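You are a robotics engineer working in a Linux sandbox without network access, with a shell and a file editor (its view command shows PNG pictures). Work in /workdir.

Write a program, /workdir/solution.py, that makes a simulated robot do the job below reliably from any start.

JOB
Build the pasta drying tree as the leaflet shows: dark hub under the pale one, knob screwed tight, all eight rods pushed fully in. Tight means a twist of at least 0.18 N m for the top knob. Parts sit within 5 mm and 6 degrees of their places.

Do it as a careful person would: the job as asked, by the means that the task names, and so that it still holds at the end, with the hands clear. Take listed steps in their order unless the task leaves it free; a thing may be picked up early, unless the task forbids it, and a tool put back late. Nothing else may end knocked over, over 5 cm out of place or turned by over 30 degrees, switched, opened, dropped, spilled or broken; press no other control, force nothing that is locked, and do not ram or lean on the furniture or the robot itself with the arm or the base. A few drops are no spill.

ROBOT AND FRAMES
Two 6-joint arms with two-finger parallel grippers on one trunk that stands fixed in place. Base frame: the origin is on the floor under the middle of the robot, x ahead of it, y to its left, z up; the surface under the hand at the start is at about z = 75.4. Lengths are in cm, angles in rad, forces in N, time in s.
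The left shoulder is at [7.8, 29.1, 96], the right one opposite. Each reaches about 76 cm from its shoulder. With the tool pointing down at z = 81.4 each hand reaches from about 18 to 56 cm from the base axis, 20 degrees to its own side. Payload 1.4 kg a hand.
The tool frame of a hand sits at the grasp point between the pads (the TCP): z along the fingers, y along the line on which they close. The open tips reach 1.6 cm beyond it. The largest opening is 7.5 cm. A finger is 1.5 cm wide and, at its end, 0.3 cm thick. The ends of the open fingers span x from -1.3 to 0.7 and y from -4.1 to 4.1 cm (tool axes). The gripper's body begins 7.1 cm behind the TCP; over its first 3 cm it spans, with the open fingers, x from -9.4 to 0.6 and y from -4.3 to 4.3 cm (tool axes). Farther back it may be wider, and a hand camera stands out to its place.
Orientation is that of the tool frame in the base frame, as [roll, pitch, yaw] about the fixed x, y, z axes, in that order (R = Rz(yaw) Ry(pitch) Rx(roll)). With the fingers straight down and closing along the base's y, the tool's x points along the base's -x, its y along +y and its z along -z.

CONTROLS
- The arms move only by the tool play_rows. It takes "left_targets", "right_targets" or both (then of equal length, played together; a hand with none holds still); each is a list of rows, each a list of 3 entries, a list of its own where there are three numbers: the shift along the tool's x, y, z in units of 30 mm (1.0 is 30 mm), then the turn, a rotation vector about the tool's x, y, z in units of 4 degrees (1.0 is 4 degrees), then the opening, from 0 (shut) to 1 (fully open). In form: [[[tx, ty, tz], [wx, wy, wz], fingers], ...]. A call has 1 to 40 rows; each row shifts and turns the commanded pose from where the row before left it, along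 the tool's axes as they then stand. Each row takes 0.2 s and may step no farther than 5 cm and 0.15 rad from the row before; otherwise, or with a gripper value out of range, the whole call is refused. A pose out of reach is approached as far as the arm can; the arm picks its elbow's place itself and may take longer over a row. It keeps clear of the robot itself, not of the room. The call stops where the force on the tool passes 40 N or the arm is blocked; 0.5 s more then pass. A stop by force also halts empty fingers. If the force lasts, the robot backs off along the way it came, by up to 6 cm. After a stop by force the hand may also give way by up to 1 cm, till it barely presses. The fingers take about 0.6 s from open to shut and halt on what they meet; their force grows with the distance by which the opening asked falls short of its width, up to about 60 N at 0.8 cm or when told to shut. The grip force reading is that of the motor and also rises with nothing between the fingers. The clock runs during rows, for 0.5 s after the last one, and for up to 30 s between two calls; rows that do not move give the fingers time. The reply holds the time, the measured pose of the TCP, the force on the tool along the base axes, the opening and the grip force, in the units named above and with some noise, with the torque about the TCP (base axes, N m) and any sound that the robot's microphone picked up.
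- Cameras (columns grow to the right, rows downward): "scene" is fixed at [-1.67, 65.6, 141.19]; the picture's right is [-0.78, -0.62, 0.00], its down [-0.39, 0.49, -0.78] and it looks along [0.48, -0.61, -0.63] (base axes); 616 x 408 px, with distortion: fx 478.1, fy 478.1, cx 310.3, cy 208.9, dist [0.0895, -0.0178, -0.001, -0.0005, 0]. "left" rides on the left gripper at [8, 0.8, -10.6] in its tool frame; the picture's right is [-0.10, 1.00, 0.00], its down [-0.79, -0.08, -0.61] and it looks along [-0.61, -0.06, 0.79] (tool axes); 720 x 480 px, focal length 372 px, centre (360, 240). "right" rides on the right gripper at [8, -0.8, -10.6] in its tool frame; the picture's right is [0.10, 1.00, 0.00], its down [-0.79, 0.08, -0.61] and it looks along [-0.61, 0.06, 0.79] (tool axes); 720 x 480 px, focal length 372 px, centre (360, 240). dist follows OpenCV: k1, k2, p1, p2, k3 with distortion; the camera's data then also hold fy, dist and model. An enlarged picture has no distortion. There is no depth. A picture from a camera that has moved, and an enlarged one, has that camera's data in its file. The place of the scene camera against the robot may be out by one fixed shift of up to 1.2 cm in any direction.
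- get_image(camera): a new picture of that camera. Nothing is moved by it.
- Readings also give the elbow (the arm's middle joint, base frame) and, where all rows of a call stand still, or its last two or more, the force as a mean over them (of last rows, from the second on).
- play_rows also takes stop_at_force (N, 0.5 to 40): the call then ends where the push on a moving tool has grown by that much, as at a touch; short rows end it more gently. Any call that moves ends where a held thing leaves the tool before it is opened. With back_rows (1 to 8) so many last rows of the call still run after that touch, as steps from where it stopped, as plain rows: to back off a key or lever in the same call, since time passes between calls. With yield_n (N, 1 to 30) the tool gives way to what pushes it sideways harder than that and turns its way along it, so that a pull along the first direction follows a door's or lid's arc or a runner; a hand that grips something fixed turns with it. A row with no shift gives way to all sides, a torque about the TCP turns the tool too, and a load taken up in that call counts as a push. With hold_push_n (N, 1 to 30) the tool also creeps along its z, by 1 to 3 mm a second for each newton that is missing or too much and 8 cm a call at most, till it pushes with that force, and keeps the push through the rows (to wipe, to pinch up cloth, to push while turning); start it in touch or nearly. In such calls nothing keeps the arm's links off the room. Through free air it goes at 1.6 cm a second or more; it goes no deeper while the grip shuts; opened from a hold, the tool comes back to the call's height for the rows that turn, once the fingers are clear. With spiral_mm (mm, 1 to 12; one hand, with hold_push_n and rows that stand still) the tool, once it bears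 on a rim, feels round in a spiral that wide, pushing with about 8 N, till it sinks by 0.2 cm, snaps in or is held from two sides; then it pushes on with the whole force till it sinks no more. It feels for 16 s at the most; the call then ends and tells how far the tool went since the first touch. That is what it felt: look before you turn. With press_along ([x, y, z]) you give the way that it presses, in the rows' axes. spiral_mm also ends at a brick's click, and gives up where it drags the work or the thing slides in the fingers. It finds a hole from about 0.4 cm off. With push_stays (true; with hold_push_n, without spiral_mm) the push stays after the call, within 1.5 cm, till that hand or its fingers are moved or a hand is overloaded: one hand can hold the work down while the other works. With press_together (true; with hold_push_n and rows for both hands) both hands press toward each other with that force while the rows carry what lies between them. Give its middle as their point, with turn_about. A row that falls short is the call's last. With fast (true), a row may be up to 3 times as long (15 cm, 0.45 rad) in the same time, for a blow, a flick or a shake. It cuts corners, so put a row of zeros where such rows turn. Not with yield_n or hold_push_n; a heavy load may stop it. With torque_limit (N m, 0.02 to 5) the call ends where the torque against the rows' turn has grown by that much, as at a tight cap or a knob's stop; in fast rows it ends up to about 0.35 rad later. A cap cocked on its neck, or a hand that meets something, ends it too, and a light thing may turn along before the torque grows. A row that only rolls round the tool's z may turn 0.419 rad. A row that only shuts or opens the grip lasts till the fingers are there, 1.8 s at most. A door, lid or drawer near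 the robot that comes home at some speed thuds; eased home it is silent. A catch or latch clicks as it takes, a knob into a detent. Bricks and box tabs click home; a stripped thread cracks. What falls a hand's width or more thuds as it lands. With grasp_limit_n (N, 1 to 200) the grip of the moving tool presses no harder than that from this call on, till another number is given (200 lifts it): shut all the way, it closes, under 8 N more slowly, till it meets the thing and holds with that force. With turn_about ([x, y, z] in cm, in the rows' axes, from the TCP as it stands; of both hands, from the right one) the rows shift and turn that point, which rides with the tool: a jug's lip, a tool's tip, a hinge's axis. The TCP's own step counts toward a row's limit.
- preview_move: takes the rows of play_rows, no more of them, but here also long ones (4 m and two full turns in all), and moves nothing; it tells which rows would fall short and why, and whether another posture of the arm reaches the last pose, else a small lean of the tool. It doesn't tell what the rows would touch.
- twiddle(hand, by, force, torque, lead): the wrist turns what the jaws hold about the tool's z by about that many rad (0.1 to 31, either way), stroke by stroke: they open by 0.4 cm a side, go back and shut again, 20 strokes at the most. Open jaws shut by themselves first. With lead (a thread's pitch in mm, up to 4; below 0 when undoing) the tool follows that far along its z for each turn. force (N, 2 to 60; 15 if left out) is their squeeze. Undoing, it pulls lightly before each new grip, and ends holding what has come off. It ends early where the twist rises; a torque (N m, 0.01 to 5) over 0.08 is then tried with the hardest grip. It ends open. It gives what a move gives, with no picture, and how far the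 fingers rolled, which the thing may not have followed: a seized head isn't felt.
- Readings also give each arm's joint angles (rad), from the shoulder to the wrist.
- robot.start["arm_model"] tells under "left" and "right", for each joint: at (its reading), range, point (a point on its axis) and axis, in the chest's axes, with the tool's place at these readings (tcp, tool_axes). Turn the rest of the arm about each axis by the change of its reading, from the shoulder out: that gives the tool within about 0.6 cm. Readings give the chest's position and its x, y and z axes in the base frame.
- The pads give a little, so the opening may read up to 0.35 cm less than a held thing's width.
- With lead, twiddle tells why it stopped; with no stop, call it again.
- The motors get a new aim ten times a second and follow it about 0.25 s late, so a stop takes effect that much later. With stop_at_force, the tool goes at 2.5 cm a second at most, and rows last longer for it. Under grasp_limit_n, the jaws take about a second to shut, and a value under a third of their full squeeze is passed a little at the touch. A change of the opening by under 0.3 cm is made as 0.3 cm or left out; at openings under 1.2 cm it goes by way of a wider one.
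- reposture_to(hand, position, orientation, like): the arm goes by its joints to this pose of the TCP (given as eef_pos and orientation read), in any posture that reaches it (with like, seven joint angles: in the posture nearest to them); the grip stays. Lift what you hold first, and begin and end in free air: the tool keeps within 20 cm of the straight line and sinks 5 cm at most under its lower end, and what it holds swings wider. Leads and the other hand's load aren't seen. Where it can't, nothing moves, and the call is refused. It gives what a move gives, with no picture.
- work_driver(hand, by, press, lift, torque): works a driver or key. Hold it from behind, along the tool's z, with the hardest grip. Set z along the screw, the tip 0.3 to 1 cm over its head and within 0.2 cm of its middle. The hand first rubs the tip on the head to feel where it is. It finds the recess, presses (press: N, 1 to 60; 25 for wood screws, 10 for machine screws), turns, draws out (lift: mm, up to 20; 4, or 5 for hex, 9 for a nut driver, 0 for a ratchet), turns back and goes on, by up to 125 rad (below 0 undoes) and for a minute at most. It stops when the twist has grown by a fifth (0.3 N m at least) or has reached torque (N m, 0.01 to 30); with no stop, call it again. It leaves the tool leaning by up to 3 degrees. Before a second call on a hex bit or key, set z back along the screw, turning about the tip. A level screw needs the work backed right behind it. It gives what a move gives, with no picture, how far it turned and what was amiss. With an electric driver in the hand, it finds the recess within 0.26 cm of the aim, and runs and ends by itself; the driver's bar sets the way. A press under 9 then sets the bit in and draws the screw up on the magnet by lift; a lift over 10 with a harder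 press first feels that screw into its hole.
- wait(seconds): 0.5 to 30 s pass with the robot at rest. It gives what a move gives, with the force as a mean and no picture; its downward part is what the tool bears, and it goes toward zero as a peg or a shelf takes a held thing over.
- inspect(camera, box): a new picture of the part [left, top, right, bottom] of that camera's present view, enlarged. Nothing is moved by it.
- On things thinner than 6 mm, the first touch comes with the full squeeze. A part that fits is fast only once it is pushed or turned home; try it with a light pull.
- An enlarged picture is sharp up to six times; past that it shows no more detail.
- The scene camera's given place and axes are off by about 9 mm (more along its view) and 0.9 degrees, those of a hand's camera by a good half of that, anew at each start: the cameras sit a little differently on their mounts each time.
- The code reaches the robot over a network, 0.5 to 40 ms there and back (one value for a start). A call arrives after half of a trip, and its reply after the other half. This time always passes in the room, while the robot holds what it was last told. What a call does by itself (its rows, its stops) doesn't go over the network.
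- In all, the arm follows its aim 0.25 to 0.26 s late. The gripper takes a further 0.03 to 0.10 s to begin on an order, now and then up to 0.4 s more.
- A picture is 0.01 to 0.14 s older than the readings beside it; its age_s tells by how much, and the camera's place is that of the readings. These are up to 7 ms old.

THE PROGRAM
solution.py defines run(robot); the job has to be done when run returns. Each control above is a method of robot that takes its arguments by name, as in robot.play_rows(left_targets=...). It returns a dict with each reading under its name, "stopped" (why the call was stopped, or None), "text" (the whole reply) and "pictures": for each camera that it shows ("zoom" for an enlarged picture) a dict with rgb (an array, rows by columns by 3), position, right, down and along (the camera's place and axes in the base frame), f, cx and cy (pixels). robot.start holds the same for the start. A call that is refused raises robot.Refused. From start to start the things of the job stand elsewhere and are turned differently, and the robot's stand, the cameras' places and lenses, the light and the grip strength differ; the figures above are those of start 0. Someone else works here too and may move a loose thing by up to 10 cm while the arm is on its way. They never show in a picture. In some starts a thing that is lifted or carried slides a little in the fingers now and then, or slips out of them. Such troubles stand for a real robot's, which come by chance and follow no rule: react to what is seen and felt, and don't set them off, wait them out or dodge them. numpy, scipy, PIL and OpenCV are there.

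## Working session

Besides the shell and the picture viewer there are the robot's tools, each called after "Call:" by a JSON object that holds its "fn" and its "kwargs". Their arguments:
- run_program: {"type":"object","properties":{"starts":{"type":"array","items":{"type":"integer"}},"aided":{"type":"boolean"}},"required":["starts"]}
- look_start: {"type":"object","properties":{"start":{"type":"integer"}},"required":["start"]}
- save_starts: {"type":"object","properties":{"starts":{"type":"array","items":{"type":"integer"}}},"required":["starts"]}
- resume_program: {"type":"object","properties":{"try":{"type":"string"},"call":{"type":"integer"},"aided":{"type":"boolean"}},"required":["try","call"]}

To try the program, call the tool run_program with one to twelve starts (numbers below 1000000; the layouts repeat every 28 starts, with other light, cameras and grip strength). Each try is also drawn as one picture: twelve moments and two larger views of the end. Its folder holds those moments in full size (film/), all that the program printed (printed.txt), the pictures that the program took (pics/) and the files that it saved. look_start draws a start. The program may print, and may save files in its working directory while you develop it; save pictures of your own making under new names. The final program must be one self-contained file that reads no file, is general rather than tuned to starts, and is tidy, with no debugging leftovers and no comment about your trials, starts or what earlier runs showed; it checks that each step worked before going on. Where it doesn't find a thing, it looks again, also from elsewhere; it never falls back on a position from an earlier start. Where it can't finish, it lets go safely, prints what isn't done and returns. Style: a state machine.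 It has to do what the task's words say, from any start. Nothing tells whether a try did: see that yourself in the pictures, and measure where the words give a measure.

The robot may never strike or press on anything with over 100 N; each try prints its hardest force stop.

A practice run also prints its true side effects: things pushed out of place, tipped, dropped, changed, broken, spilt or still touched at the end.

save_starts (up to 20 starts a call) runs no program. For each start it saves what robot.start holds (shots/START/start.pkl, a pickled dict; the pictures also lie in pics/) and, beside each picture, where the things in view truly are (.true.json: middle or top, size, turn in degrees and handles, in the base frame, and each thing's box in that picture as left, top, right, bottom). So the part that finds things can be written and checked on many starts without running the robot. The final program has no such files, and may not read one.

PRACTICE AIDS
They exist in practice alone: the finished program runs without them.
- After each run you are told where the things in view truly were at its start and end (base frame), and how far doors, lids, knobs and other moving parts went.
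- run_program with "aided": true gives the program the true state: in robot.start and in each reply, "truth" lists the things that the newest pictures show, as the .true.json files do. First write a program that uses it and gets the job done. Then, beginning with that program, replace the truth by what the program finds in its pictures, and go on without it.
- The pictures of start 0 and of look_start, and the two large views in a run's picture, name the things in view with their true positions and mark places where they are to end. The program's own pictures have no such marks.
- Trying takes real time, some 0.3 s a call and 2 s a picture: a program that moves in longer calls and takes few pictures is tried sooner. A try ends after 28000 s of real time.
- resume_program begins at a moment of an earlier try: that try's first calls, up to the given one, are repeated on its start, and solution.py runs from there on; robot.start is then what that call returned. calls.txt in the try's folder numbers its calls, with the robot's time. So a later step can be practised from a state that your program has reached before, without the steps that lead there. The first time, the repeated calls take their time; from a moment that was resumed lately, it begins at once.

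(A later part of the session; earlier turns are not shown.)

```bash
cd /workdir; cat src/d_vision.py
```

```text
# ---------------------------------------------------------------- fitting the shapes' edges to pictures

SHAPE_DOUBT = spread(0.025, 0.15)
DEPTH_DOUBT, WIDTH_DOUBT = 0.003, 0.02
SLIP_STEP = 0.05
SLIPS = np.arange(-90, 91) * SLIP_STEP


def given_pose(picture):
    u, _, v = np.linalg.svd(np.c_[picture["right"], picture["down"], picture["along"]])
    return pose(u @ v, picture["position"])


class View:
    """A picture from a camera that is fixed at `mount` in a frame; the arms may stand in its way."""

    def __init__(self, picture, frame, mount, arms=()):
        self.frame, self.mount, self.arms = frame, mount, arms
        self.balls = np.vstack([np.zeros((0, 4))] + [arm.balls(arm.q) for arm in arms if arm is not frame])
        self.rgb, self.f = picture["rgb"], picture["f"]
        self.centre = np.array([picture["cx"], picture["cy"]]) - 0.5
        self.size = np.array(self.rgb.shape[1::-1])
        if "dist" in picture:
            K = np.array([[self.f, 0, self.centre[0]], [0, self.f, self.centre[1]], [0, 0, 1]])
            self.rgb = cv2.undistort(self.rgb, K, np.array(picture["dist"]))

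    def tone(self):
        """Brightness, warmth and greenness, on a log scale."""
        mix = np.array([[1, 1, 1], [2.5, 0, -2.5], [-1.5, 3, -1.5]], np.float32) / 3
        return cv2.GaussianBlur(np.log(self.rgb.astype(np.float32) + 25.0) @ mix.T, (0, 0), 0.8)

    @property
    def T(self):
        return self.frame.T @ self.mount

    def pixels(self, P):
        """Where points in the camera's axes fall in the picture."""
        return self.centre + self.f * P[..., :2] / np.maximum(P[..., 2:], 0.5)

    def shows(self, P):
        uv = self.pixels(P)
        return (P[..., 2] > 1) & (uv > 5).all(-1) & (uv < self.size - 6).all(-1)

    def may_show(self, thing):
        P = apply(inv(self.T) @ thing.T, np.vstack([thing.shape.corners, thing.shape.points[:1]]))
        uv = self.pixels(P)
        return P[:, 2].max() > 1 and (uv.max(0) > -100).all() and (uv.min(0) < self.size + 100).all()

    def tones(self, points):
        uv = self.pixels(apply(inv(self.T), points)).round().astype(int).clip(0, self.size - 1)
        return self.tone[uv[:, 1], uv[:, 0]]

    def sees(self, points, things, halo=0.0):
        seen = self.shows(apply(inv(self.T), points))
        seen[seen] = ~self.blocked(points[seen], things, halo)
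        return seen

    def blocked(self, points, things, halo=0.0):
        """Which of these points (base frame) the things or the arms hide; other arms count with a halo."""
        eye, hidden = self.T[:3, 3], np.zeros(len(points), bool)
        for thing in (*self.arms, *things):
            into = inv(thing.T)
            margin = 0.12 + halo * (thing is not self.frame) if thing in self.arms else -0.02
            hidden |= thing.shape.hides(apply(into, eye), apply(into, points), margin)
        rays, centres = points - eye, self.balls[:, :3] - eye
        lengths, along = np.square(rays).sum(1)[:, None], rays @ centres.T
        t = np.clip(along / lengths, 0, 1)
        squares = np.square(centres).sum(1) - 2 * t * along + t * t * lengths
        return hidden | (squares < (self.balls[:, 3] + halo) ** 2).any(1)

    def outline(self, shapes, things, gap=7.0):
        """For each (shape, pose): its edge points in sight (own frame), their pixels and their normals."""
        into, found = inv(self.T), []
        for shape, T in shapes:
            M = into @ T
            eye = inv(M)[:3, 3]
            points, tangents = shape.edges(eye, gap / self.f)
            keep = self.shows(apply(M, points)) & ~shape.hides(eye, points, -0.02)
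            found.append((M, points[keep], tangents[keep], apply(T, points[keep])))
        hidden = self.blocked(np.vstack([np.zeros((0, 3))] + [f[3] for f in found]), things)
        out = []
        for (M, points, tangents, _), gone in zip(found, np.split(hidden, np.cumsum([len(f[1]) for f in found], dtype=int))):
            P, t = apply(M, points[~gone]), tangents[~gone] @ M[:3, :3].T
            along = t[:, :2] * P[:, 2:] - P[:, :2] * t[:, 2:]
            out.append((points[~gone], self.pixels(P), along[:, ::-1] * (1, -1) / (norm(along)[:, None] + 1e-9)))
        return out

    def slopes(self, uv, normals, reach):
        """How steeply the picture changes across each sample, at each offset within reach."""
        across, total = np.arange(-reach - 2, reach + 3)[None, :, None] * normals[:, None], 0
        for s in (-3.0, -1.5, 0.0, 1.5, 3.0):
            cells = ((uv + s * normals[:, ::-1] * (1, -1))[:, None] + across).astype(np.float32)
            total = total + cv2.remap(self.tone, cells, None, cv2.INTER_CUBIC, borderMode=cv2.BORDER_REPLICATE)
        return norm(total[:, 2:] - total[:, :-2]) / 10

    def grain(self):
        uv = grid(0.05, 1, 0.05, 1, 0.07) * self.size
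        return np.median(self.slopes(uv, np.tile([1.0, 0.0], (len(uv), 1)), 3))

    def peaks(self, uv, normals, reach):
        """Offsets of the picture's edges across each sample, and a weight for each (zero where there is none)."""
        g = self.slopes(uv, normals, reach)
        a, b, c = g[:, :-2], g[:, 1:-1], g[:, 2:]
        top = (b >= a) & (b > c)
        where = np.arange(-reach, reach + 1) + top * 0.5 * (a - c) / np.minimum(a - 2 * b + c, -1e-9)
        floor = 0.002 + 2.3 * self.grain + 0.17 * g.max(1, keepdims=True)
        return where, top * b ** 4 / (b ** 4 + floor ** 4)

    def shrunk(self, f):
        """The same view at no more than that focal length."""
        k = min(1.0, f / self.f)
        rgb = cv2.resize(self.rgb, None, fx=k, fy=k, interpolation=cv2.INTER_AREA)
        cx, cy = k * (self.centre + 0.5)
        return View(dict(rgb=rgb, f=k * self.f, cx=cx, cy=cy), self.frame, self.mount, self.arms)

    def response(self):
        """For twelve directions, how clearly an edge runs across that direction, at half size."""
        small = cv2.resize(self.tone, None, fx=0.5, fy=0.5, interpolation=cv2.INTER_AREA)
        gx, gy = [cv2.Sobel(small, cv2.CV_32F, *d, scale=0.125) for d in ((1, 0), (0, 1))]
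        xx, xy, yy = (gx * gx).sum(2), (gx * gy).sum(2), (gy * gy).sum(2)
        maps = []
        for a in np.arange(12) * 15 * DEG:
            across = math.cos(a) ** 2 * xx + math.sin(2 * a) * xy + math.sin(a) ** 2 * yy
            e = np.maximum(3 * across - 2 * (xx + yy), 0) / (xx + yy + 0.02 ** 2)
            maps.append(cv2.GaussianBlur(e, (0, 0), 1.0) - 0.7 * cv2.GaussianBlur(e, (0, 0), 5.0))
        return np.pad(maps, ((0, 0), (1, 1), (1, 1)))

    def match(self, uv, normals, shifts):
        """How well an outline lies on the picture's edges when it is moved by each of the shifts."""
        bins = np.round(np.arctan2(normals[:, 1], normals[:, 0]) / (15 * DEG)).astype(int) % 12
        cells = np.round(uv / 2 + 0.75).astype(int) + np.round(shifts[:, None] / 2).astype(int)
        rows, columns = self.response.shape[1:]
        return self.response[bins, cells[..., 1].clip(0, rows - 1), cells[..., 0].clip(0, columns - 1)].sum(1)

    def relative(self, thing):
        """The thing's pose in the camera's axes, and its nudge there for a change of the belief."""
        M = inv(self.T) @ thing.T
        return M, thing.slope() - carry(self.mount @ M) @ self.frame.slope()

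    def drift(self, thing, point):
        """How a point of a thing slides and rolls in the picture with the belief, and where it is there."""
        M, A = self.relative(thing)
        A, P, R = carry(shift(*point)) @ A, apply(M, point), M[:3, :3]
        slide = self.f / P[2] * np.c_[np.eye(2), -P[:2] / P[2]] @ R @ A[:3]
        return np.vstack([slide, unit(P) @ R @ A[3:]]), self.pixels(P)

    def breaks(self, points, things):
        """How clearly the picture breaks off across all of some lines, step by step, and where they are in sight."""
        seen = minimum_filter1d(self.sees(points.reshape(-1, 3), things, 0.35).reshape(points.shape[:2]), 7)
        tone = cv2.remap(self.tone, self.pixels(apply(inv(self.T), points)).astype(np.float32), None, cv2.INTER_LINEAR)
        change = gaussian_filter1d(tone, 1.3, axis=1, order=1)
        change = norm(change - median_filter(change, (1, 15, 1))) + 0.001
        change, seen = np.exp((seen * np.log(change)).sum(0) / np.maximum(seen.sum(0), 1)), seen.sum(0) >= 3
        floor = 0.006 + 3 * np.percentile(change[seen], 35) if seen.any() else 1.0
        return seen * (change == maximum_filter1d(change, 7)) * change ** 2 / (change ** 2 + floor ** 2), seen

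    def shaft_end(self, thing, things):
        """A point on the clearest end of a shaft's silhouette, how much farther along the axis it shows, and the doubt of that."""
        bare, girth = thing.shape.shaft
        eye, score, ends = apply(inv(thing.T), self.T[:3, 3]), -0.3 * np.minimum(np.abs(SLIPS), 1), []
        for z, outward in bare:
            facing = max(0.0, outward * (eye[2] - z) / norm(eye[:2]))
            rim = girth[girth @ unit(eye[:2]) * (-1 if facing else 1) > 0.55 * norm(girth)]
            clarity, seen = self.breaks(apply(thing.T, np.stack([level(rim, z + outward * s) for s in SLIPS], 1)),
                                        [t for t in things if t is not thing])
            face = np.zeros(5 + round(2 * facing * girth.max() / SLIP_STEP))
            score += (clarity - 0.35 * seen - np.r_[face, np.cumsum(clarity ** 4)][:len(SLIPS)])[::outward]
            ends.append((clarity[::outward], np.r_[rim.mean(0), z]))
        best, odds = score.argmax(), np.exp(10 * (score - score.max()))
        clarity, point = max(ends, key=lambda end: end[0][best])
        doubt = math.sqrt(np.average((SLIPS - SLIPS[best]) ** 2, weights=odds * (odds > 0.05)))
        return (point, SLIPS[best], doubt) if clarity[best] > 0.4 and doubt < 0.6 else None


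class Fit:
    """A tentative change of the belief that lays the things' edges on those of a picture."""

    def __init__(self, belief, view, things, others=()):
        self.belief, self.view = belief, view
        self.things, self.others = [[t for t in some if view.may_show(t)] for some in (things, others)]
        self.prior = belief.x.copy()
        self.found, self.sought, self.cost, self.gain = {}, {}, 0.0, None

    def share(self, thing):
        return self.found.get(thing, 0.0) / max(self.sought.get(thing, 0), 1)

    @property
    def overall(self):
        return sum(self.found.values()) / max(sum(self.sought.values()), 1)

    @property
    def clean(self):
        return self.overall > 0.8 and all(self.share(t) > 0.7 for t, count in self.sought.items() if count > 25)

    def outlines(self, things):
        return self.view.outline([(t.shape, t.T) for t in things], self.things + self.others)

    def evidence(self, thing, samples, blur):
        """Normal equations for the thing's nudge against the camera, no surer than the shapes are."""
        (points, uv, normals, where, weight), view = samples, self.view
        M, A = view.relative(thing)
        P = apply(M, points)
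        scale = view.f / P[:, 2:]
        miss = where - ((view.pixels(P) - uv) * normals).sum(1)[:, None]
        width = np.hypot(blur, 0.02 * scale)
        w = weight * np.exp(-0.5 * (miss / width) ** 2)
        w /= (w.sum(1, keepdims=True) + 0.25) * (1.5 * width) ** 2
        self.found[thing] = (weight * (np.abs(miss) < np.hypot(1.2, 0.04 * scale))).max(1).sum()
        self.sought[thing] = len(points)
        pull = scale * np.c_[normals, -(normals * P[:, :2]).sum(1) / P[:, 2]] @ M[:3, :3]
        middle = points.mean(0)
        J = np.c_[pull, cross(points - middle, pull)]
        H, g = (J * w.sum(1, keepdims=True)).T @ J, J.T @ (w * miss).sum(1)
        depth = max(DEPTH_DOUBT, WIDTH_DOUBT / thing.shape.width) * np.r_[P.mean(0) @ M[:3, :3], 0, 0, 0]
        soften = np.linalg.inv(np.eye(6) + H @ (np.diag(SHAPE_DOUBT ** 2) + np.outer(depth, depth)))
        return carry(shift(*middle)) @ A, soften @ H, soften @ g

    def refine(self, blurs):
        """Returns the support: edges found, less those missed and the surprise of the change."""
        belief = self.belief
        for blur in blurs:
            self.found, self.sought, self.gain = {}, {}, None
            sets = [(thing, (points, uv, normals, *self.view.peaks(uv, normals, int(2.5 * blur + 3))))
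                    for thing, (points, uv, normals) in zip(self.things, self.outlines(self.things)) if len(points) > 3]
            for _ in range(3 if sets else 0):
                A, H, g = zip(*[self.evidence(thing, samples, blur) for thing, samples in sets])
                A, H, g = np.vstack(A), block_diag(*H), np.concatenate(g)
                spill = belief.cov @ A.T
                weigh = np.linalg.inv(np.eye(len(g)) + H @ A @ spill)
                pull = weigh @ (g + H @ A @ (belief.x - self.prior))
                belief.x = self.prior + spill @ pull
                self.cost, self.gain = pull @ A @ spill @ pull, (spill, weigh @ H)
        return sum(self.found.values()) - 0.25 * sum(self.sought.values()) - 0.5 * self.cost

    def guesses(self, movers, count):
        """Beliefs under which the movers, slid and rolled across the picture, lie well on its edges."""
        belief, view, out = self.belief, self.view, []
        outlines = self.outlines(movers)
        lead, (points, _, _) = max(zip(movers, outlines), key=lambda pair: len(pair[1][0]))
        uv, normals = [np.vstack([o[k] for o in outlines]) for k in (1, 2)]
        if len(points) < 6:
            return out
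        uv, normals = uv[::1 + len(uv) // 250], normals[::1 + len(uv) // 250]
        J, pivot = view.drift(lead, points.mean(0))
        S = J @ belief.cov @ J.T + np.diag([4.0, 4.0, 1e-5])
        reach = np.minimum(3 * np.sqrt(np.diag(S)), (130, 130, 0.3))
        axes = [np.arange(-(r // 2), r // 2 + 1) * 2 for r in reach[:2]]
        shifts = np.stack(np.meshgrid(*axes), -1).reshape(-1, 2)
        step = 5.0 / norm(uv - pivot).mean()
        for roll in np.arange(-(reach[2] // step), reach[2] // step + 1) * step:
            R = rz(roll)[:2, :2]
            tries = level(shifts, roll)
            score = view.match(pivot + (uv - pivot) @ R.T, normals @ R.T, shifts)
            score = (score - 0.15 * (tries @ np.linalg.inv(S) * tries).sum(1)).reshape(len(axes[1]), -1)
            tops = np.flatnonzero(score >= cv2.dilate(score, np.ones((5, 5))))
            out += [(score.flat[i], tries[i]) for i in tops[np.argsort(-score.flat[tops])[:count]]]
        out.sort(key=lambda guess: -guess[0])
        apart = [d for score, d in out[:count] if score > 0.5 * out[0][0] and (norm(d[:2]) > 5 or d[2])]
        return [belief.x + belief.cov @ J.T @ np.linalg.solve(S, d) for d in apart]

    def shakes(self, movers, count):
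        """Beliefs drawn at random under which the movers keep their place in the picture."""
        belief, points = self.belief, [apply(t.T, o[0]) for t, o in zip(movers, self.outlines(movers))]
        lead = max(zip(movers, points), key=lambda pair: len(pair[1]))[0]
        if sum(map(len, points)) < 6:
            return []
        J, _ = self.view.drift(lead, apply(inv(lead.T), np.vstack(points).mean(0)))
        values, vectors = np.linalg.eigh(belief.cov)
        draws = belief.rng.normal(size=(count, len(values))) * np.sqrt(values.clip(0)) @ vectors.T
        undo = np.linalg.solve(J @ belief.cov @ J.T + np.diag([25.0, 25.0, 1e-4]), J @ belief.cov)
        return list(belief.x + draws - draws @ J.T @ undo)

    def search(self, *groups, count=3, rounds=0):
        """Refines from the best first guesses for each group of things in turn, and anew while much is missed."""
        def best_of(starts, blurs):
            results = []
            for self.belief.x in starts:
                results.append((self.refine(blurs), self.belief.x))
            self.belief.x = max(results, key=lambda result: result[0])[1]

        best = (-np.inf, None)
        for k in range(1 + rounds):
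            for movers in groups:
                best_of([self.belief.x] + self.guesses(movers, count) + self.shakes(movers, 5 * (k > 0)), (6, 3.5, 2))
            best = max(best, (self.refine((2, 1.2, 1)), self.belief.x), key=lambda result: result[0])
            self.belief.x = best[1]
            if self.clean:
                break
        return self.refine((1,))

    def undo(self):
        self.belief.x = self.prior.copy()

    def anew(self):
        self.undo()
        return Fit(self.belief, self.view, self.things)

    def commit(self):
        if self.gain is not None:
            spill, weigh = self.gain
            cov = self.belief.cov - spill @ weigh @ spill.T
            self.belief.cov = (cov + cov.T) / 2


def true_mount(side, picture):
    """Where the camera really sits on the hand, from the outline of the open fingers."""
    belief = Belief()
    camera, fingers = Frame(belief, "camera"), Frame(belief, "fingers", open_fingers_shape())
    camera.put(None, camera_mount(side), 0.5, 0.3)
    fingers.put(None, np.eye(4), 0, 0)
    fit, results = Fit(belief, View(picture, camera, np.eye(4)), [fingers]), []
    for depth in (-0.7, 0.0, 0.7):
        belief.x = fit.prior + depth * (np.arange(12) == 2)
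        results.append((fit.search([fingers]), camera.T))
    return max(results, key=lambda result: result[0])[1]
```

```bash
cd /workdir; cat src/g_look.py
```

```text
# ---------------------------------------------------------------- finding things

BOARD_TONE, TONE_DOUBT = np.array([4.8, -0.17, 0.04]), np.array([0.3, 0.11, 0.035])
SURE, SEEN, LIKELY, MISSED = 0.66, 0.55, 0.45, 0.4
WHOLE_TABLE = (-20, 30, -45, 45)
LOOKOUTS = [(x, y, 0.0) for x in (-6, 16) for y in (-38, -22, -7, 7, 22, 38)]


class Scout(Rig):
    """Keeps the belief true by looking."""

    def rough_boards(self, views):
        """Likely poses of the board, best first: where the pictures are blue, with wood all round."""
        points, blue, out = level(grid(0, 128, -64, 64, 1.0), BOARD_Z), np.zeros(128 * 128, np.float32), []
        for view in views:
            warmth = view.tones(points)[:, 1]
            blue += view.sees(points, []) * (1.0 * (warmth < -0.06) - (warmth > 0.15))
        for yaw in np.arange(-90, 90, 3) * DEG:
            beyond = (np.abs(grid(-46, 47, -46, 47, 1.0) @ rz(yaw)[:2, :2]) - BOARD_HALF).max(1).reshape(93, 93)
            pattern = np.select([beyond < -6, beyond < 0, beyond < 4], [0.3, 1.0, -1.5]).astype(np.float32)
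            score = cv2.filter2D(blue.reshape(128, 128), -1, pattern, borderType=cv2.BORDER_CONSTANT)
            tops = np.flatnonzero(score >= cv2.dilate(score, np.ones((9, 9))))
            out += [(score.flat[i], pose(rz(yaw), points[i])) for i in tops if score.flat[i] > 0.5 * score.max() > 0]
        return [T for _, T in sorted(out, key=lambda pair: -pair[0])]

    def fit_board(self, views, guess):
        """Fits the board, with the rods on their racks and the post in its stand. Returns how many views agree."""
        self.board.put(None, guess, (2.5, 2.5, 0.4), (0.05, 0.05, 3))
        self.post.put(self.board, STAND, 0.05, 0.5)
        for rod, notch in zip(self.rods, NOTCHES):
            rod.put(self.board, notch, (0.02, 0.04, 0.3), 0.15 * rod.kind.turns)
        fitted = []
        for view in views + views:
            if view not in fitted:
                fit = Fit(self.belief, view, self.things)
                fit.search(fit.things, count=5, rounds=3 * bool(fitted))
                if sum(fit.found.values()) > 120 and fit.overall > 0.75:
                    fit.commit()
                    fitted.append(view)
                else:
                    fit.undo()
        return len(fitted)

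    def find_board(self, views):
        x, cov = self.belief.x, self.belief.cov
        for guess in self.rough_boards(views)[:6]:
            self.belief.x, self.belief.cov = x.copy(), cov.copy()
            if self.fit_board(views, guess) == len(views):
                return True
        self.belief.x, self.belief.cov = x, cov
        for thing in self.things:
            thing.anchor = None
        return False

    def examine(self, view, *targets):
        """Fits a picture; what it plainly does not show as believed is left out. Returns the targets seen."""
        fit = Fit(self.belief, view, self.things)
        groups = [[t] for t in targets if t in fit.things]
        support = fit.search(*groups or [fit.things])
        if fit.sought and not fit.clean:
            x, cov, wider = self.belief.x, self.belief.cov.copy(), fit.anew()
            view.frame.loosen(0.5, 0.6)
            carried = [t for t in targets if t.parent in self.arms and t.parent is not view.frame]
            for frame in carried + [t.parent for t in carried]:
                frame.loosen(0.35, 0.4)
            gain = wider.search(fit.things, *groups, rounds=1) - support
            if gain > 3 + 0.04 * sum(fit.sought.values()) or gain > 3 and any(wider.share(t) > fit.share(t) + 0.2 for t in carried):
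                fit = wider
            else:
                self.belief.x, self.belief.cov = x, cov
        shares = {t: fit.share(t) for t in fit.things if fit.sought.get(t, 0) >= 10}
        doubted = [t for t, share in shares.items() if share < MISSED]
        if doubted:
            fit.things, fit.others = [t for t in fit.things if t not in doubted], doubted
            fit.refine((2, 1.2, 1))
        if fit.gain is None or fit.cost > 150:
            fit.undo()
            return []
        fit.commit()
        seen = [t for t in targets if shares.get(t, 0) > SEEN]
        for thing in seen:
            self.place_lengthwise(view, thing)
        return seen

    def place_lengthwise(self, view, thing):
        """Learns from the end of a shaft how far it has slid along its axis, which its flanks do not show."""
        found = thing.shape.shaft and view.shaft_end(thing, self.things)
        if found:
            end, slip, doubt = found
            slide = view.drift(thing, end + slip * UP)[0][:2]
            along = slide[:, thing.slot][:, 2]
            slope, sigma = along @ slide / (along @ along), 0.04 + doubt + 0.7 / norm(along)
            if slip ** 2 > 6 * (self.belief.variance(slope) + sigma ** 2):
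                thing.loosen((0, 0, 2 * abs(slip)), 0)
            self.belief.learn(slope, slip, sigma)

    def likeness(self, view, part, points):
        """How much the picture has the part's colour at these points; the board serves as the measure."""
        if part.kind.colour is None:
            return np.ones(len(points))
        samples = apply(self.board.T, level(grid(-14, 15, -36, 37, 2.0), 0.05))
        samples = samples[view.sees(samples, self.things)]
        measure = np.median(view.tones(samples), axis=0) if len(samples) > 20 else BOARD_TONE
        return np.exp(-0.5 * np.square((view.tones(points) - measure - part.kind.colour) / TONE_DOUBT).sum(1))

    def ground(self, xy):
        """The height of what lies under these places, in the board's frame."""
        z = np.where((np.abs(xy) < BOARD_HALF).all(1), 0.0, -BOARD_THICK)
        return np.where(norm(xy - self.base.local[:2, 3]) < 8.8, 2.6, z) if self.base.known else z

    def leaning(self, part, xy, rests):
        """The upright ones of these rests, tipped outward, if the part is small and this place is at the board's edge."""
        beyond = np.abs(xy) - BOARD_HALF
        outward = np.r_[np.sign(xy) * (beyond == beyond.max()) * (np.abs(beyond) < 3.0), 0]
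        return [rot(27 * DEG * cross(UP, outward)) @ R for R in rests if part in self.small and outward.any() and R[2, 2] > 0.9]

    def set_down(self, part, local):
        """Believes the part to be about there: flat on the ground, unless it may lean on something."""
        part.put(self.board, local, 0.02, 0.1)
        raised = placed(part.T, part.shape.balls) + (0, 0, 1.0, 0.4)
        flat = np.ptp(self.ground(apply(local, part.shape.corners)[:, :2])) == 0 and self.clutter(part).clearance(raised) > 0.3
        if flat or part is self.base:
            part.loosen((0.5, 0.5, 0.03), (0.3, 0.3, 10), part.place)
        else:
            part.loosen(0.5, 12, part.place)

    def candidates(self, view, part, area):
        """Poses on the board or the table at which the part would look much like the picture, best first."""
        xy, board, into, out = grid(*area, 0.35), self.board.T, inv(view.T), []
        ground = self.ground(xy) + (part.kind is ROD) * (np.abs(np.abs(xy) - (6.0, 27.8)) < (2.5, 7.8)).all(1) * (xy[:, 0] < 0)
        for height, rests in itertools.groupby(part.kind.rests, lambda R: np.ptp(part.shape.corners @ R[2]).round(1) / 2):
            rests, places = list(rests), level(xy, ground + height)
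            like = self.likeness(view, part, apply(board, places + (0, 0, 0.5 * height)))
            if part in self.hubs:
                like = cv2.dilate(like.reshape(len(np.unique(xy[:, 0])), -1), np.ones((5, 5))).ravel()
            keep = np.flatnonzero(like > 0.2)
            keep = keep[view.sees(apply(board, places[keep] + (0, 0, height)), self.things)]
            tiles = np.round((xy[keep] - xy.mean(0)) / 3) @ (1000, 1) + ground[keep] / 10
            for tile in np.unique(tiles):
                cells = keep[tiles == tile]
                uv = view.pixels(apply(into @ board, places[cells]))
                centre = norm(uv - uv.mean(0)).argmin()
                turns = rests + self.leaning(part, xy[cells[centre]], rests)
                poses = [pose(R, places[cells[centre]] - R @ part.kind.middle) for R in turns]
                outlines = view.outline([(part.shape, board @ T) for T in poses], self.things, 5.0)
                for R, (_, at, normals) in zip(turns, outlines):
                    if len(at) > 9:
                        score = view.match(at, normals, uv - uv[centre]) / (len(at) + 10) + 0.15 * like[cells]
                        out.append((score.max(), pose(R, places[cells[score.argmax()]] - R @ part.kind.middle)))
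        return [T for _, T in sorted(out, key=lambda pair: -pair[0])]

    def sighting(self, view, part, area, not_at):
        """The best (merit, pose in the board's frame, view) at which a picture shows the part."""
        believed = [inv(self.board.T) @ part.T] if part.known else []
        part.anchor, tried, best = None, [], (0.0, None, view)
        others, room = self.things, self.clutter(part)
        middle = apply(self.board.T, (np.mean(area[:2]), np.mean(area[2:]), 0))
        coarse, tries = (view, 12) if area is WHOLE_TABLE else (view.shrunk(13 * norm(middle - view.T[:3, 3])), 30)
        for T in believed + self.candidates(coarse, part, area):
            place = apply(T, part.kind.middle)
            near = [R for p, R in tried if norm(place - p) < 2]
            if len(tried) > tries + 10:
                break
            if len(near) >= tries or sum(R[2] @ T[2, :3] > 0.9 for R in near) >= tries / 3 or any(norm(place - p) < 2 for p in not_at):
                continue
            self.set_down(part, T)
            if room.clearance(placed(part.T, part.shape.balls)) < -1.0:
                continue
            tried.append((place, T[:3, :3]))
            rough, fit = Fit(self.belief, coarse, [part], others), Fit(self.belief, view, [part], others)
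            rough.refine((4, 2.5, 1.5))
            fit.refine((2, 1.2, 1))
            merit = self.merit(fit, part, room)
            if merit > best[0] and (not part.shape.shaft or view.shaft_end(part, others)):
                best = (merit, part.local, view)
            fit.undo()
        part.anchor = None
        return best

    def merit(self, fit, part, room):
        """The share of a part's edges that a fit has found, less for an odd colour, for leaning and for lying in something."""
        balls = placed(part.T, part.shape.balls)
        likeness, clearance = self.likeness(fit.view, part, balls[:, :3]).mean(), room.clearance(balls)
        if likeness < 0.15 or clearance < -0.6:
            return 0.0
        odd = 0.3 * max(0.3 - likeness, 0) + 0.25 * max(-0.15 - clearance, 0) + 0.07 * (0.2 < abs(part.T[2, 2]) < 0.98)
        return fit.found.get(part, 0) / (fit.sought.get(part, 0) + 7) - 0.005 * fit.cost - odd

    def spot(self, views, part, bar=LIKELY, area=WHOLE_TABLE, not_at=()):
        """Seeks a part in an area (x, x, y, y) of the board's frame. Returns whether some picture shows it that well."""
        merit, local, view = max((self.sighting(view, part, area, not_at) for view in views), key=lambda found: found[0])
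        if merit > bar:
            self.set_down(part, local)
            self.examine(view, part)
        return part.known

    def look(self, arm, *targets, around=None):
        """Examines a picture that is enlarged around these points, or else around the targets."""
        if around is None:
            around = [corner for t in targets for corner in apply(t.T, 1.2 * t.shape.corners)]
        return self.examine(self.view(arm, around=around), *targets)

    def vantage(self, arm, points, distance, dip=50, but=(), busy=(), across=np.zeros(3)):
        """A posture from which the arm's camera sees these points well, looking down by about `dip` degrees."""
        middle, clearance, now, options = points.mean(0), arm.clearance(busy), arm.q, []
        ahead = math.atan2(*(middle - arm.foot[:3, 3])[1::-1]) / DEG
        ray = np.array([0.0, -math.sin(17 * DEG), math.cos(17 * DEG)])
        for turn, more, farther, roll in itertools.product(range(-75, 76, 15), range(-50, 31, 10), (0, 4, 9, 16), (0, -35, 35)):
            R = rz((ahead + turn) * DEG) @ ry((dip + more + 90) * DEG) @ rz((90 + roll) * DEG) @ rx(-17 * DEG)
            T = pose(R, middle - R @ ray * (distance + farther)) @ inv(arm.mount)
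            cost = (turn / 60) ** 2 + (more / 20) ** 2 + farther / 6 + abs(roll) / 60 + 4 * (R @ ray @ across) ** 2
            if all(norm(T[:3, 3] - tried) > 7 for tried in but):
                options.append((cost + self.whim(), T))
        best, things = (np.inf, None), self.things
        for cost, T in sorted(options, key=lambda option: option[0]):
            q = arm.posture(T, 0.06) if cost < best[0] else None
            if q is not None and clearance(q) > 2.0:
                arm.q = q
                view = View(self.robot.start["pictures"][arm.side], arm, arm.mount, self.arms)
                toward = points + 0.1 * (view.T[:3, 3] - points)
                best = min(best, (cost + 8 * (1 - view.sees(toward, things).mean()), q), key=lambda pair: pair[0])
                arm.q = now
        if best[1] is None:
            raise Trouble(f"the {arm.side} camera has no place to look from")
        return best[1]

    def watch(self, points, distance, dip, **wishes):
        """Brings the camera that is best placed for it to look at these points; returns its arm."""
        for arm in sorted(self.arms, key=lambda a: (a.held is not None, norm(points.mean(0) - a.foot[:3, 3]))):
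            with contextlib.suppress(Trouble):
                self.make_way(arm, level(points, 8.0))
                arm.go(self.vantage(arm, points, distance, dip, **wishes))
                return arm
        raise Trouble("no camera has a place to look from")

    def make_way(self, arm, balls):
        """Sends the other arm away if it is idle and near these balls."""
        other = self.other(arm)
        if other.opening > 0 and space_between(other.balls(other.q), balls) < 5:
            other.retire(balls)

    def confirm(self, part):
        """Finds a loose part anew from nearby, which also shows how it is turned."""
        x, y, _ = part.place
        middle = apply(part.T, COLLAR_TOP * UP if part is self.base else part.kind.middle)
        points = apply(part.T, part.shape.balls[:, :3]) if part.shape.shaft else middle + box(-2, 2, -2, 2, -1, 1)
        arm = self.watch(points, 30 if part is self.post else 21, 60)
        self.look(arm)
        around = np.vstack([points, middle + box(-4, 4, -4, 4, -2, 2)])
        bar = SURE - 0.02 * min(self.failures, 4)
        return self.spot([self.view(arm, around=around)], part, bar, (x - 3, x + 3, y - 3, y + 3))

    def seek(self, part):
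        """Finds a loose part from nearby: where it is believed to be, else wherever a picture suggests it."""
        part.last, wrong = part.T if part.known else part.last, []
        last = np.zeros(3) if part.last is None else apply(inv(self.board.T) @ part.last, part.kind.middle)
        for place in [None] * part.known + [*self.arms, None, *sorted(LOOKOUTS, key=lambda p: norm(p - last))]:
            try:
                if not part.known:
                    view = self.view(self.lookout(place) if type(place) is tuple else place)
                    self.examine(view)
                    self.spot([view], part, not_at=wrong)
                if part.known:
                    wrong.append(part.place)
                    if self.confirm(part):
                        return
            except Trouble:
                part.anchor = None
        raise Trouble(f"the {part.name} is nowhere to be seen")

    def check_stand(self):
        """Looks whether the post is in its stand."""
        self.post.put(self.board, STAND, 0.15, 1.5)
        if not self.look(self.watch(apply(self.post.T, self.post.shape.balls[:, :3]), 35, 30), self.post):
            self.post.lose()

    def lookout(self, place):
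        return self.watch(apply(self.board.T, place + box(-5, 5, -5, 5, 0, 1)), 30, 65)
```

```bash
cd /workdir; cat src/i_fit.py src/j_knob.py src/k_rods.py
```

```text
# ---------------------------------------------------------------- fitting one part to another

TOLERATED_DOUBTS = (0.1, 0.13, 0.2)


def patch(T, half, heights):
    """Points round the z axis of T."""
    return apply(T, np.vstack([level(square(half), z) for z in heights]))


class Fitter(Handler):
    """Lines a held part up with its seat, pushes it home and checks how it sits."""

    def tool_for(self, part, height):
        """The tool's pose that has the held part so far out of its seat."""
        return part.home @ shift(z=height) @ inv(part.local)

    def mouth(self, part):
        return part.home @ shift(*part.kind.tip) @ shift(z=part.depth)

    def dip(self, part):
        """How steeply a camera best looks down on the part's seat, in degrees."""
        return {POST: 35, ROD: 60}.get(part.kind, 0)

    def sway(self, degrees=0.5):
        """Allows for the play of the post in its socket and for a nudge of the base."""
        self.base.loosen((0.1, 0.1, 0), (0, 0, 0.5))
        if self.post.fitted:
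            self.post.loosen(0.01, (degrees, degrees, 0.7))

    def spring_back(self):
        """Believes the post upright again, as it is when nothing touches the tree."""
        if self.post.fitted:
            self.post.put(self.base, self.post.seat, (0.03, 0.03, 0.1), (0.3, 0.3, 1.5))
        self.sway()

    def approach(self, arm, part, tolerated):
        """Moves the part's tip to just before the mouth of its seat. Returns whether the cameras agree on that."""
        for _ in range(4):
            goal = self.tool_for(part, part.depth + 0.6)
            arm.settle(goal, apply(part.local, part.kind.tip))
            own, around = self.look(arm, part, part.host, around=[]), patch(self.mouth(part), 2.5, (-4, 5))
            seen = self.look(self.other(arm), part, part.host, around=around)
            if norm(part.doubt()) > TOLERATED_DOUBTS[0] or part not in seen:
                seen += self.look(None, part, part.host, around=around)
            if part not in seen + own * (tolerated == TOLERATED_DOUBTS[-1]) or part.host not in seen + own:
                break
            if norm(offset(goal, self.tool_for(part, part.depth + 0.6))[:3]) < 0.25:
                return norm(part.doubt()) < tolerated
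        return False

    def align(self, arm, part):
        """Lines the part up before its seat; the other hand's camera watches, from another side if doubt remains."""
        helper, seated, tried = self.other(arm), self.tool_for(part, 0.0), []
        busy = arm.postures([seated, self.tool_for(part, part.depth / 2), seated @ shift(z=-STANDOFF)])
        across, found = self.mouth(part)[:3, 3] - (arm.T @ arm.mount)[:3, 3], False
        for tolerated in TOLERATED_DOUBTS:
            with contextlib.suppress(Trouble):
                points = patch(self.mouth(part), 1.5, (-1, 2))
                helper.go(self.vantage(helper, points, 18, self.dip(part), but=tried, busy=busy, across=unit(across)))
                tried.append(helper.T[:3, 3])
            part.loosen((0.08, 0.02, 0.08), (0.2, 0.2 if part.shape.shaft else 3.0, 0.2), np.zeros(3))
            for eye in (helper, None):
                found |= part.host in self.look(eye, part.host, part, around=patch(self.mouth(part), 3, (-7, 7)))
                ready = found and (part.doubt_of_height() < 0.35 or tolerated == TOLERATED_DOUBTS[-1])
                if ready:
                    break
            if ready and self.approach(arm, part, tolerated):
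                return
            across = part.doubt() if ready else part.T[:3, 2]
        raise Trouble(f"the {part.name} could not be lined up")

    def feed(self, arm, part, newtons, step, bottom, until=-0.2):
        """Feeds the part along its seat's axis with up to that much force; caught above the bottom, it feels round."""
        force, probes, aside, home = 0.0, 0, np.zeros(3), part.home
        for _ in range(40):
            height, probe = part.height, 0.3 * (force > 1.5) * (part.height > bottom) * rz(2.4 * probes)[:, 0]
            aside = 0.6 * (aside - (1, 1, 0) * (apply(inv(home), part.tip) - part.kind.tip)).clip(-0.7, 0.7)
            q, = arm.postures([moved(self.tool_for(part, max(height - step, -0.3)), home[:3, :3] @ (aside + probe))])
            arm.play(arm.shaken(arm.command(q) + arm.strain(q, -force * home[:3, 2], part.tip), WIGGLE))
            stuck, probes = height - part.height < step / 3, probes + probe.any()
            if part.height < until or stuck and force >= newtons and (not probe.any() or probes > 6):
                break
            force = min(newtons, force + 1.5) if stuck else max(0.0, force - 1.5)
        arm.play([arm.command(arm.q)])

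    def back_out(self, arm, part):
        """Draws a held part that is at its seat out of it."""
        x, y, z = offset(part.home, part.T)[:3]
        if math.hypot(x, y) < 2.0 and -1.0 < z < part.depth + HOVER - 0.5:
            arm.slide(moved(arm.T, (part.depth + HOVER - z) * part.home[:3, 2]), 0.6)

    def seen_in_seat(self, part):
        """Looks whether the part is in its seat, and how far out of it it stands."""
        height, tried, seen = np.clip(part.height, 0, part.depth) if part.known else 0.5, [], False
        ends = part.shape.corners[:, 2]
        self.spring_back()
        for play in (1.0, 2.0, 2.0):
            if not seen:
                part.put(part.host, part.seat @ shift(z=height), (0.03, 0.03, 0.5), 0.5 * part.kind.turns)
                part.loosen(0, play * (part.kind is ROD), apply(part.seat, part.kind.tip))
            eye, points = None, patch(part.T, 1.8, (ends.min() - 1.0, ends.max() + 0.5))
            with contextlib.suppress(Trouble):
                eye = self.watch(points, max(19.0, 1.25 * np.ptp(ends)), self.dip(part), but=tried, across=part.T[:3, 2])
                tried.append(eye.T[:3, 3])
            seen |= part in self.look(eye, part.host, part, around=np.vstack([points, patch(self.mouth(part), 4, (-6, 1))]))
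            if seen and part.doubt_of_height() < 0.2:
                break
        if not seen:
            part.lose()
        return seen


# ---------------------------------------------------------------- screwing the knob down

TIGHT = 0.3
KNOB_RISE, THREAD_TURNS, MOST_TURNS = 0.6, 6.0, 11.0
ROW_TURN = 7.5


def knob_grip(azimuth, tilt):
    """The tool's pose in the frame of the knob on its stud, in degrees."""
    return pose(rz(azimuth * DEG)) @ pinch(tilt, 0.2, 0.6)


class Screwer(Fitter):
    """Turns the knob stroke by stroke, with the hand swinging round the post."""

    turns = 0.0

    def sweep(self, arm, tilt):
        """The longest clockwise run of grips on the knob that the hand can go through."""
        ahead = math.atan2(*-apply(inv(self.knob.T), arm.foot[:3, 3])[1::-1]) / DEG
        room, gap = self.room([self.knob]), jaw_gap(self.knob)
        grips = [knob_grip(ahead + turn, tilt) for turn in np.arange(130, -131, -ROW_TURN)]
        runs = itertools.groupby(grips, lambda grip: ease(arm, room, [self.knob.T @ grip], gap) < 1.1)
        return max((list(run) for fine, run in runs if fine), key=len, default=[])[:19]

    def reach_for_knob(self, arm, grip):
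        """Stands the open hand before the knob and finds the top of the tree from there."""
        self.stand_before(arm, self.knob, grip)
        self.see_top(arm)

    def see_top(self, arm):
        if not self.look(arm, self.knob, *self.hubs, around=[]):
            raise Trouble("the top of the tree is not where it was")

    def swing(self, arm, grips, newtons=0.0):
        """Takes the hand through these grips on the knob, bearing down with that force."""
        postures = arm.postures([self.knob.T @ grip for grip in grips])
        commands = [c + arm.strain(q, -newtons * UP, self.knob.T[:3, 3]) for c, q in zip(arm.led(postures), postures)]
        arm.play(commands + commands[-1:])

    def stroke(self, arm, grips):
        """Turns the knob through these grips, in short steps near the end. Returns how many it has left over."""
        self.clasp(arm, self.knob, grips[0], 42 if self.turns < THREAD_TURNS + 1.5 else 60)
        left, firm = grips[1:], 0
        while left and firm < 2:
            count = 1 if firm else 2 if self.turns > THREAD_TURNS - 1 else 6
            self.swing(arm, left[:count], 1.5)
            self.turns += len(left[:count]) * ROW_TURN / 360
            left, firm = left[count:], firm + 1 if arm.reading("torque")[2] > TIGHT else 0
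        self.let_go(arm, jaw_gap(self.knob))
        return len(left), firm >= 2

    def screw_down(self):
        sweeps = [(arm, self.sweep(arm, tilt)) for arm in self.arms for tilt in range(46, 92, 6)]
        arm, grips = max(sweeps, key=lambda sweep: len(sweep[1]) - 3 * self.whim())
        if len(grips) < 5:
            raise Trouble("no hand has room to turn the knob")
        self.other(arm).retire()
        now = len(grips) // 2
        self.reach_for_knob(arm, grips[now])
        arm.slide(self.knob.T @ grips[now])
        for count in itertools.count():
            reached = [k for k, grip in enumerate(grips) if arm.posture(self.knob.T @ grip, 0.03) is not None]
            first, last = min(reached + [now]), max(reached + [now])
            self.swing(arm, grips[first:now + 1][::-1])
            left, tight = self.stroke(arm, grips[first:last + 1])
            now = last - left
            if tight or count % 3 == 0 or self.turns > THREAD_TURNS:
                self.base.loosen((0.1, 0.1, 0), (0, 0, 5 if self.turns > THREAD_TURNS - 1 else 0.5))
                height = KNOB_RISE * max(0.0, 1 - self.turns / THREAD_TURNS)
                self.knob.put(self.post, self.knob.seat @ shift(z=height), (0.02, 0.02, 0.15), 0.5 * self.knob.kind.turns)
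                self.sway()
                self.see_top(arm)
            if tight:
                return self.draw_back(arm)
            if self.turns > MOST_TURNS:
                self.turns = 0.0
                raise Trouble("the knob turns and turns")


# ---------------------------------------------------------------- pressing the rods in

HOLES = [pose(rz(k * 90 * DEG)) @ pose(ry(90 * DEG), (HUB_HALF - HOLE_DEPTH + ROD_HALF, 0, 0)) for k in range(4)]
LEAST_PUSH, USUAL_PUSH, MOST_PUSH = 14, 18, 26
UNREAD_GIVE, FINGERTIP_GRIP = 0.045, 1.05


class Socket(Station):
    """A rod's hole. A grip there has to bear the push, and to leave the other hand room to hold the knob against it."""

    def __init__(self, rig, rod, T, lift):
        super().__init__(rig, rod, T, lift)
        self.push = -T[:3, 2], apply(T, rod.kind.tip)
        self.counter = T[:3, 2] * rod.host.seat[2, 3] / rig.knob.seat[2, 3], rig.knob.T[:3, 3]
        self.braces = {arm: sorted(self.knob_holds(rig.other(arm)), key=lambda brace: brace[0]) for arm in rig.arms}

    def burden(self, arm, q, load):
        """What it costs to exert a (force, point) load for each newton of push, and the posture to command for it."""
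        wind = arm.strain(q, *load)
        return np.abs(wind).max() / DEG + cramp(q + USUAL_PUSH * wind) / 2, q + USUAL_PUSH * wind

    def knob_holds(self, holder):
        """For each way to hold the knob: its cost, its grip, the arm's bulk and its bulk as commanded."""
        knob, gap = self.rig.knob, jaw_gap(self.rig.knob)
        room = self.rig.room([self.part, knob], placed(self.T, self.part.shape.balls))
        for grip in itertools.starmap(knob_grip, itertools.product(range(0, 360, 6), range(46, 92, 9))):
            poses = [knob.T @ grip, knob.T @ grip @ shift(z=-STANDOFF)]
            cost = ease(holder, room, poses, gap) + self.rig.whim()
            if cost < np.inf:
                postures = holder.postures(poses)
                burden, wound = self.burden(holder, postures[0], self.counter)
                bulk = np.vstack([holder.balls(q, gap) for q in postures])
                yield cost + burden, (grip, bulk, read_balls(holder.side, wound))

    def brace(self, arm, q):
        """The best (cost, grip) by which the other hand holds the knob while this arm pushes at q."""
        bulk, read = arm.balls(q, jaw_gap(self.part)), read_balls(arm.side, self.burden(arm, q, self.push)[1])

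        def whole_cost(cost, option):
            grip, other_bulk, other_read = option
            space = min(space_between(read, other_read) + 0.5, space_between(bulk, other_bulk) - 1.5)
            return (cost + 0.4 * max(0.0, 2.0 - space), grip) if space > 0 else NOTHING
        return cheapest(self.braces[arm], whole_cost)

    def toll(self, arm, tool, q):
        return self.burden(arm, q, self.push)[0] + self.braces[arm][0][0] if self.braces[arm] else np.inf

    def cost(self, arm, tool):
        cost = super().cost(arm, tool) if norm(apply(inv(self.T), tool[:3, 3])[:2]) < FINGERTIP_GRIP else np.inf
        return cost + self.brace(arm, arm.posture(tool))[0] - self.braces[arm][0][0] if cost < np.inf else cost


class Presser(Screwer):
    """Presses a rod home while the other hand holds the knob, since the tree would tip under the push."""

    push_limit = USUAL_PUSH

    def target(self, part):
        sort = Socket if part.kind is ROD else Station
        return sort(self, part, part.home, part.home[:3, 2] * (part.depth + HOVER))

    def next_rod(self):
        """Gives a loose rod the next hole: those of the dark hub first, far ones before near ones."""
        used = [rod for rod in self.rods if rod.fitted]
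        hub = self.hubs[len(used) // 4]
        holes = [T for T in HOLES if not any(rod.host is hub and np.array_equal(rod.seat, T) for rod in used)]
        hole = max(holes, key=lambda T: (hub.T @ T)[0, 2])
        loose = {rod: rod.T[1, 3] - hub.T[1, 3] if rod.known else 0.0 for rod in self.rods if rod not in used}
        side = (hub.T @ hole)[1, 2] + 0.2 * np.sign(list(loose.values())).sum()
        rod = min(loose, key=lambda rod: (loose[rod] * side <= 0, abs(loose[rod])))
        rod.assign(hub, hole, HOLE_DEPTH)
        return rod

    def squeeze(self, arm, rod, socket):
        """Pushes harder and harder, against the other hand, till the rod is home. Returns how far out it stays."""
        holder = self.other(arm)
        held, start, force, left = holder.q.copy(), holder.T[:3, 3], 0, np.inf

        def ramp(end, rows):
            q, = arm.postures([self.tool_for(rod, rod.height - 0.2 * (end > 0))])
            forces = [*np.linspace(force, end, rows + 1)[1:], end, end]
            return {a: [a.command(p) + f * a.strain(p, *load) for f in forces]
                    for a, p, load in ((arm, q, socket.push), (holder, held, socket.counter))}

        while force < self.push_limit and self.in_reach(ramp(force + 2, 3)):
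            self.play(ramp(force + 2, 3))
            force, before, yielded = force + 2, left, holder.T[:3, 3] - start
            left = rod.height + yielded @ socket.push[0] + UNREAD_GIVE * force
            if norm(yielded) > 1.8 or force >= LEAST_PUSH + 6 * self.failures and left < 0.4 and before - left < 0.08:
                break
        self.play(ramp(0, force // 2 + 2))
        return left

    def press(self, arm, rod):
        holder, socket = self.other(arm), self.target(rod)
        _, grip = socket.brace(arm, arm.postures([self.tool_for(rod, 0.0)])[0])
        if grip is None:
            raise Trouble("the other hand has no room to hold the knob")
        self.feed(arm, rod, 1.5, 0.5, rod.depth, until=0.75)
        self.sway(1.5)
        self.reach_for_knob(holder, grip)
        self.clasp(holder, self.knob, grip)
        self.sway()
        self.see_top(holder)
        left = self.squeeze(arm, rod, socket)
        if left > 0.4:
            self.push_limit = MOST_PUSH
        if left > 1.2:
            self.back_out(arm, rod)
            raise Trouble(f"the {rod.name} does not go into its hole")
        self.let_go(holder, jaw_gap(self.knob))
        self.release(arm, rod.host, 0.1, 1)
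        self.draw_back(holder)
```

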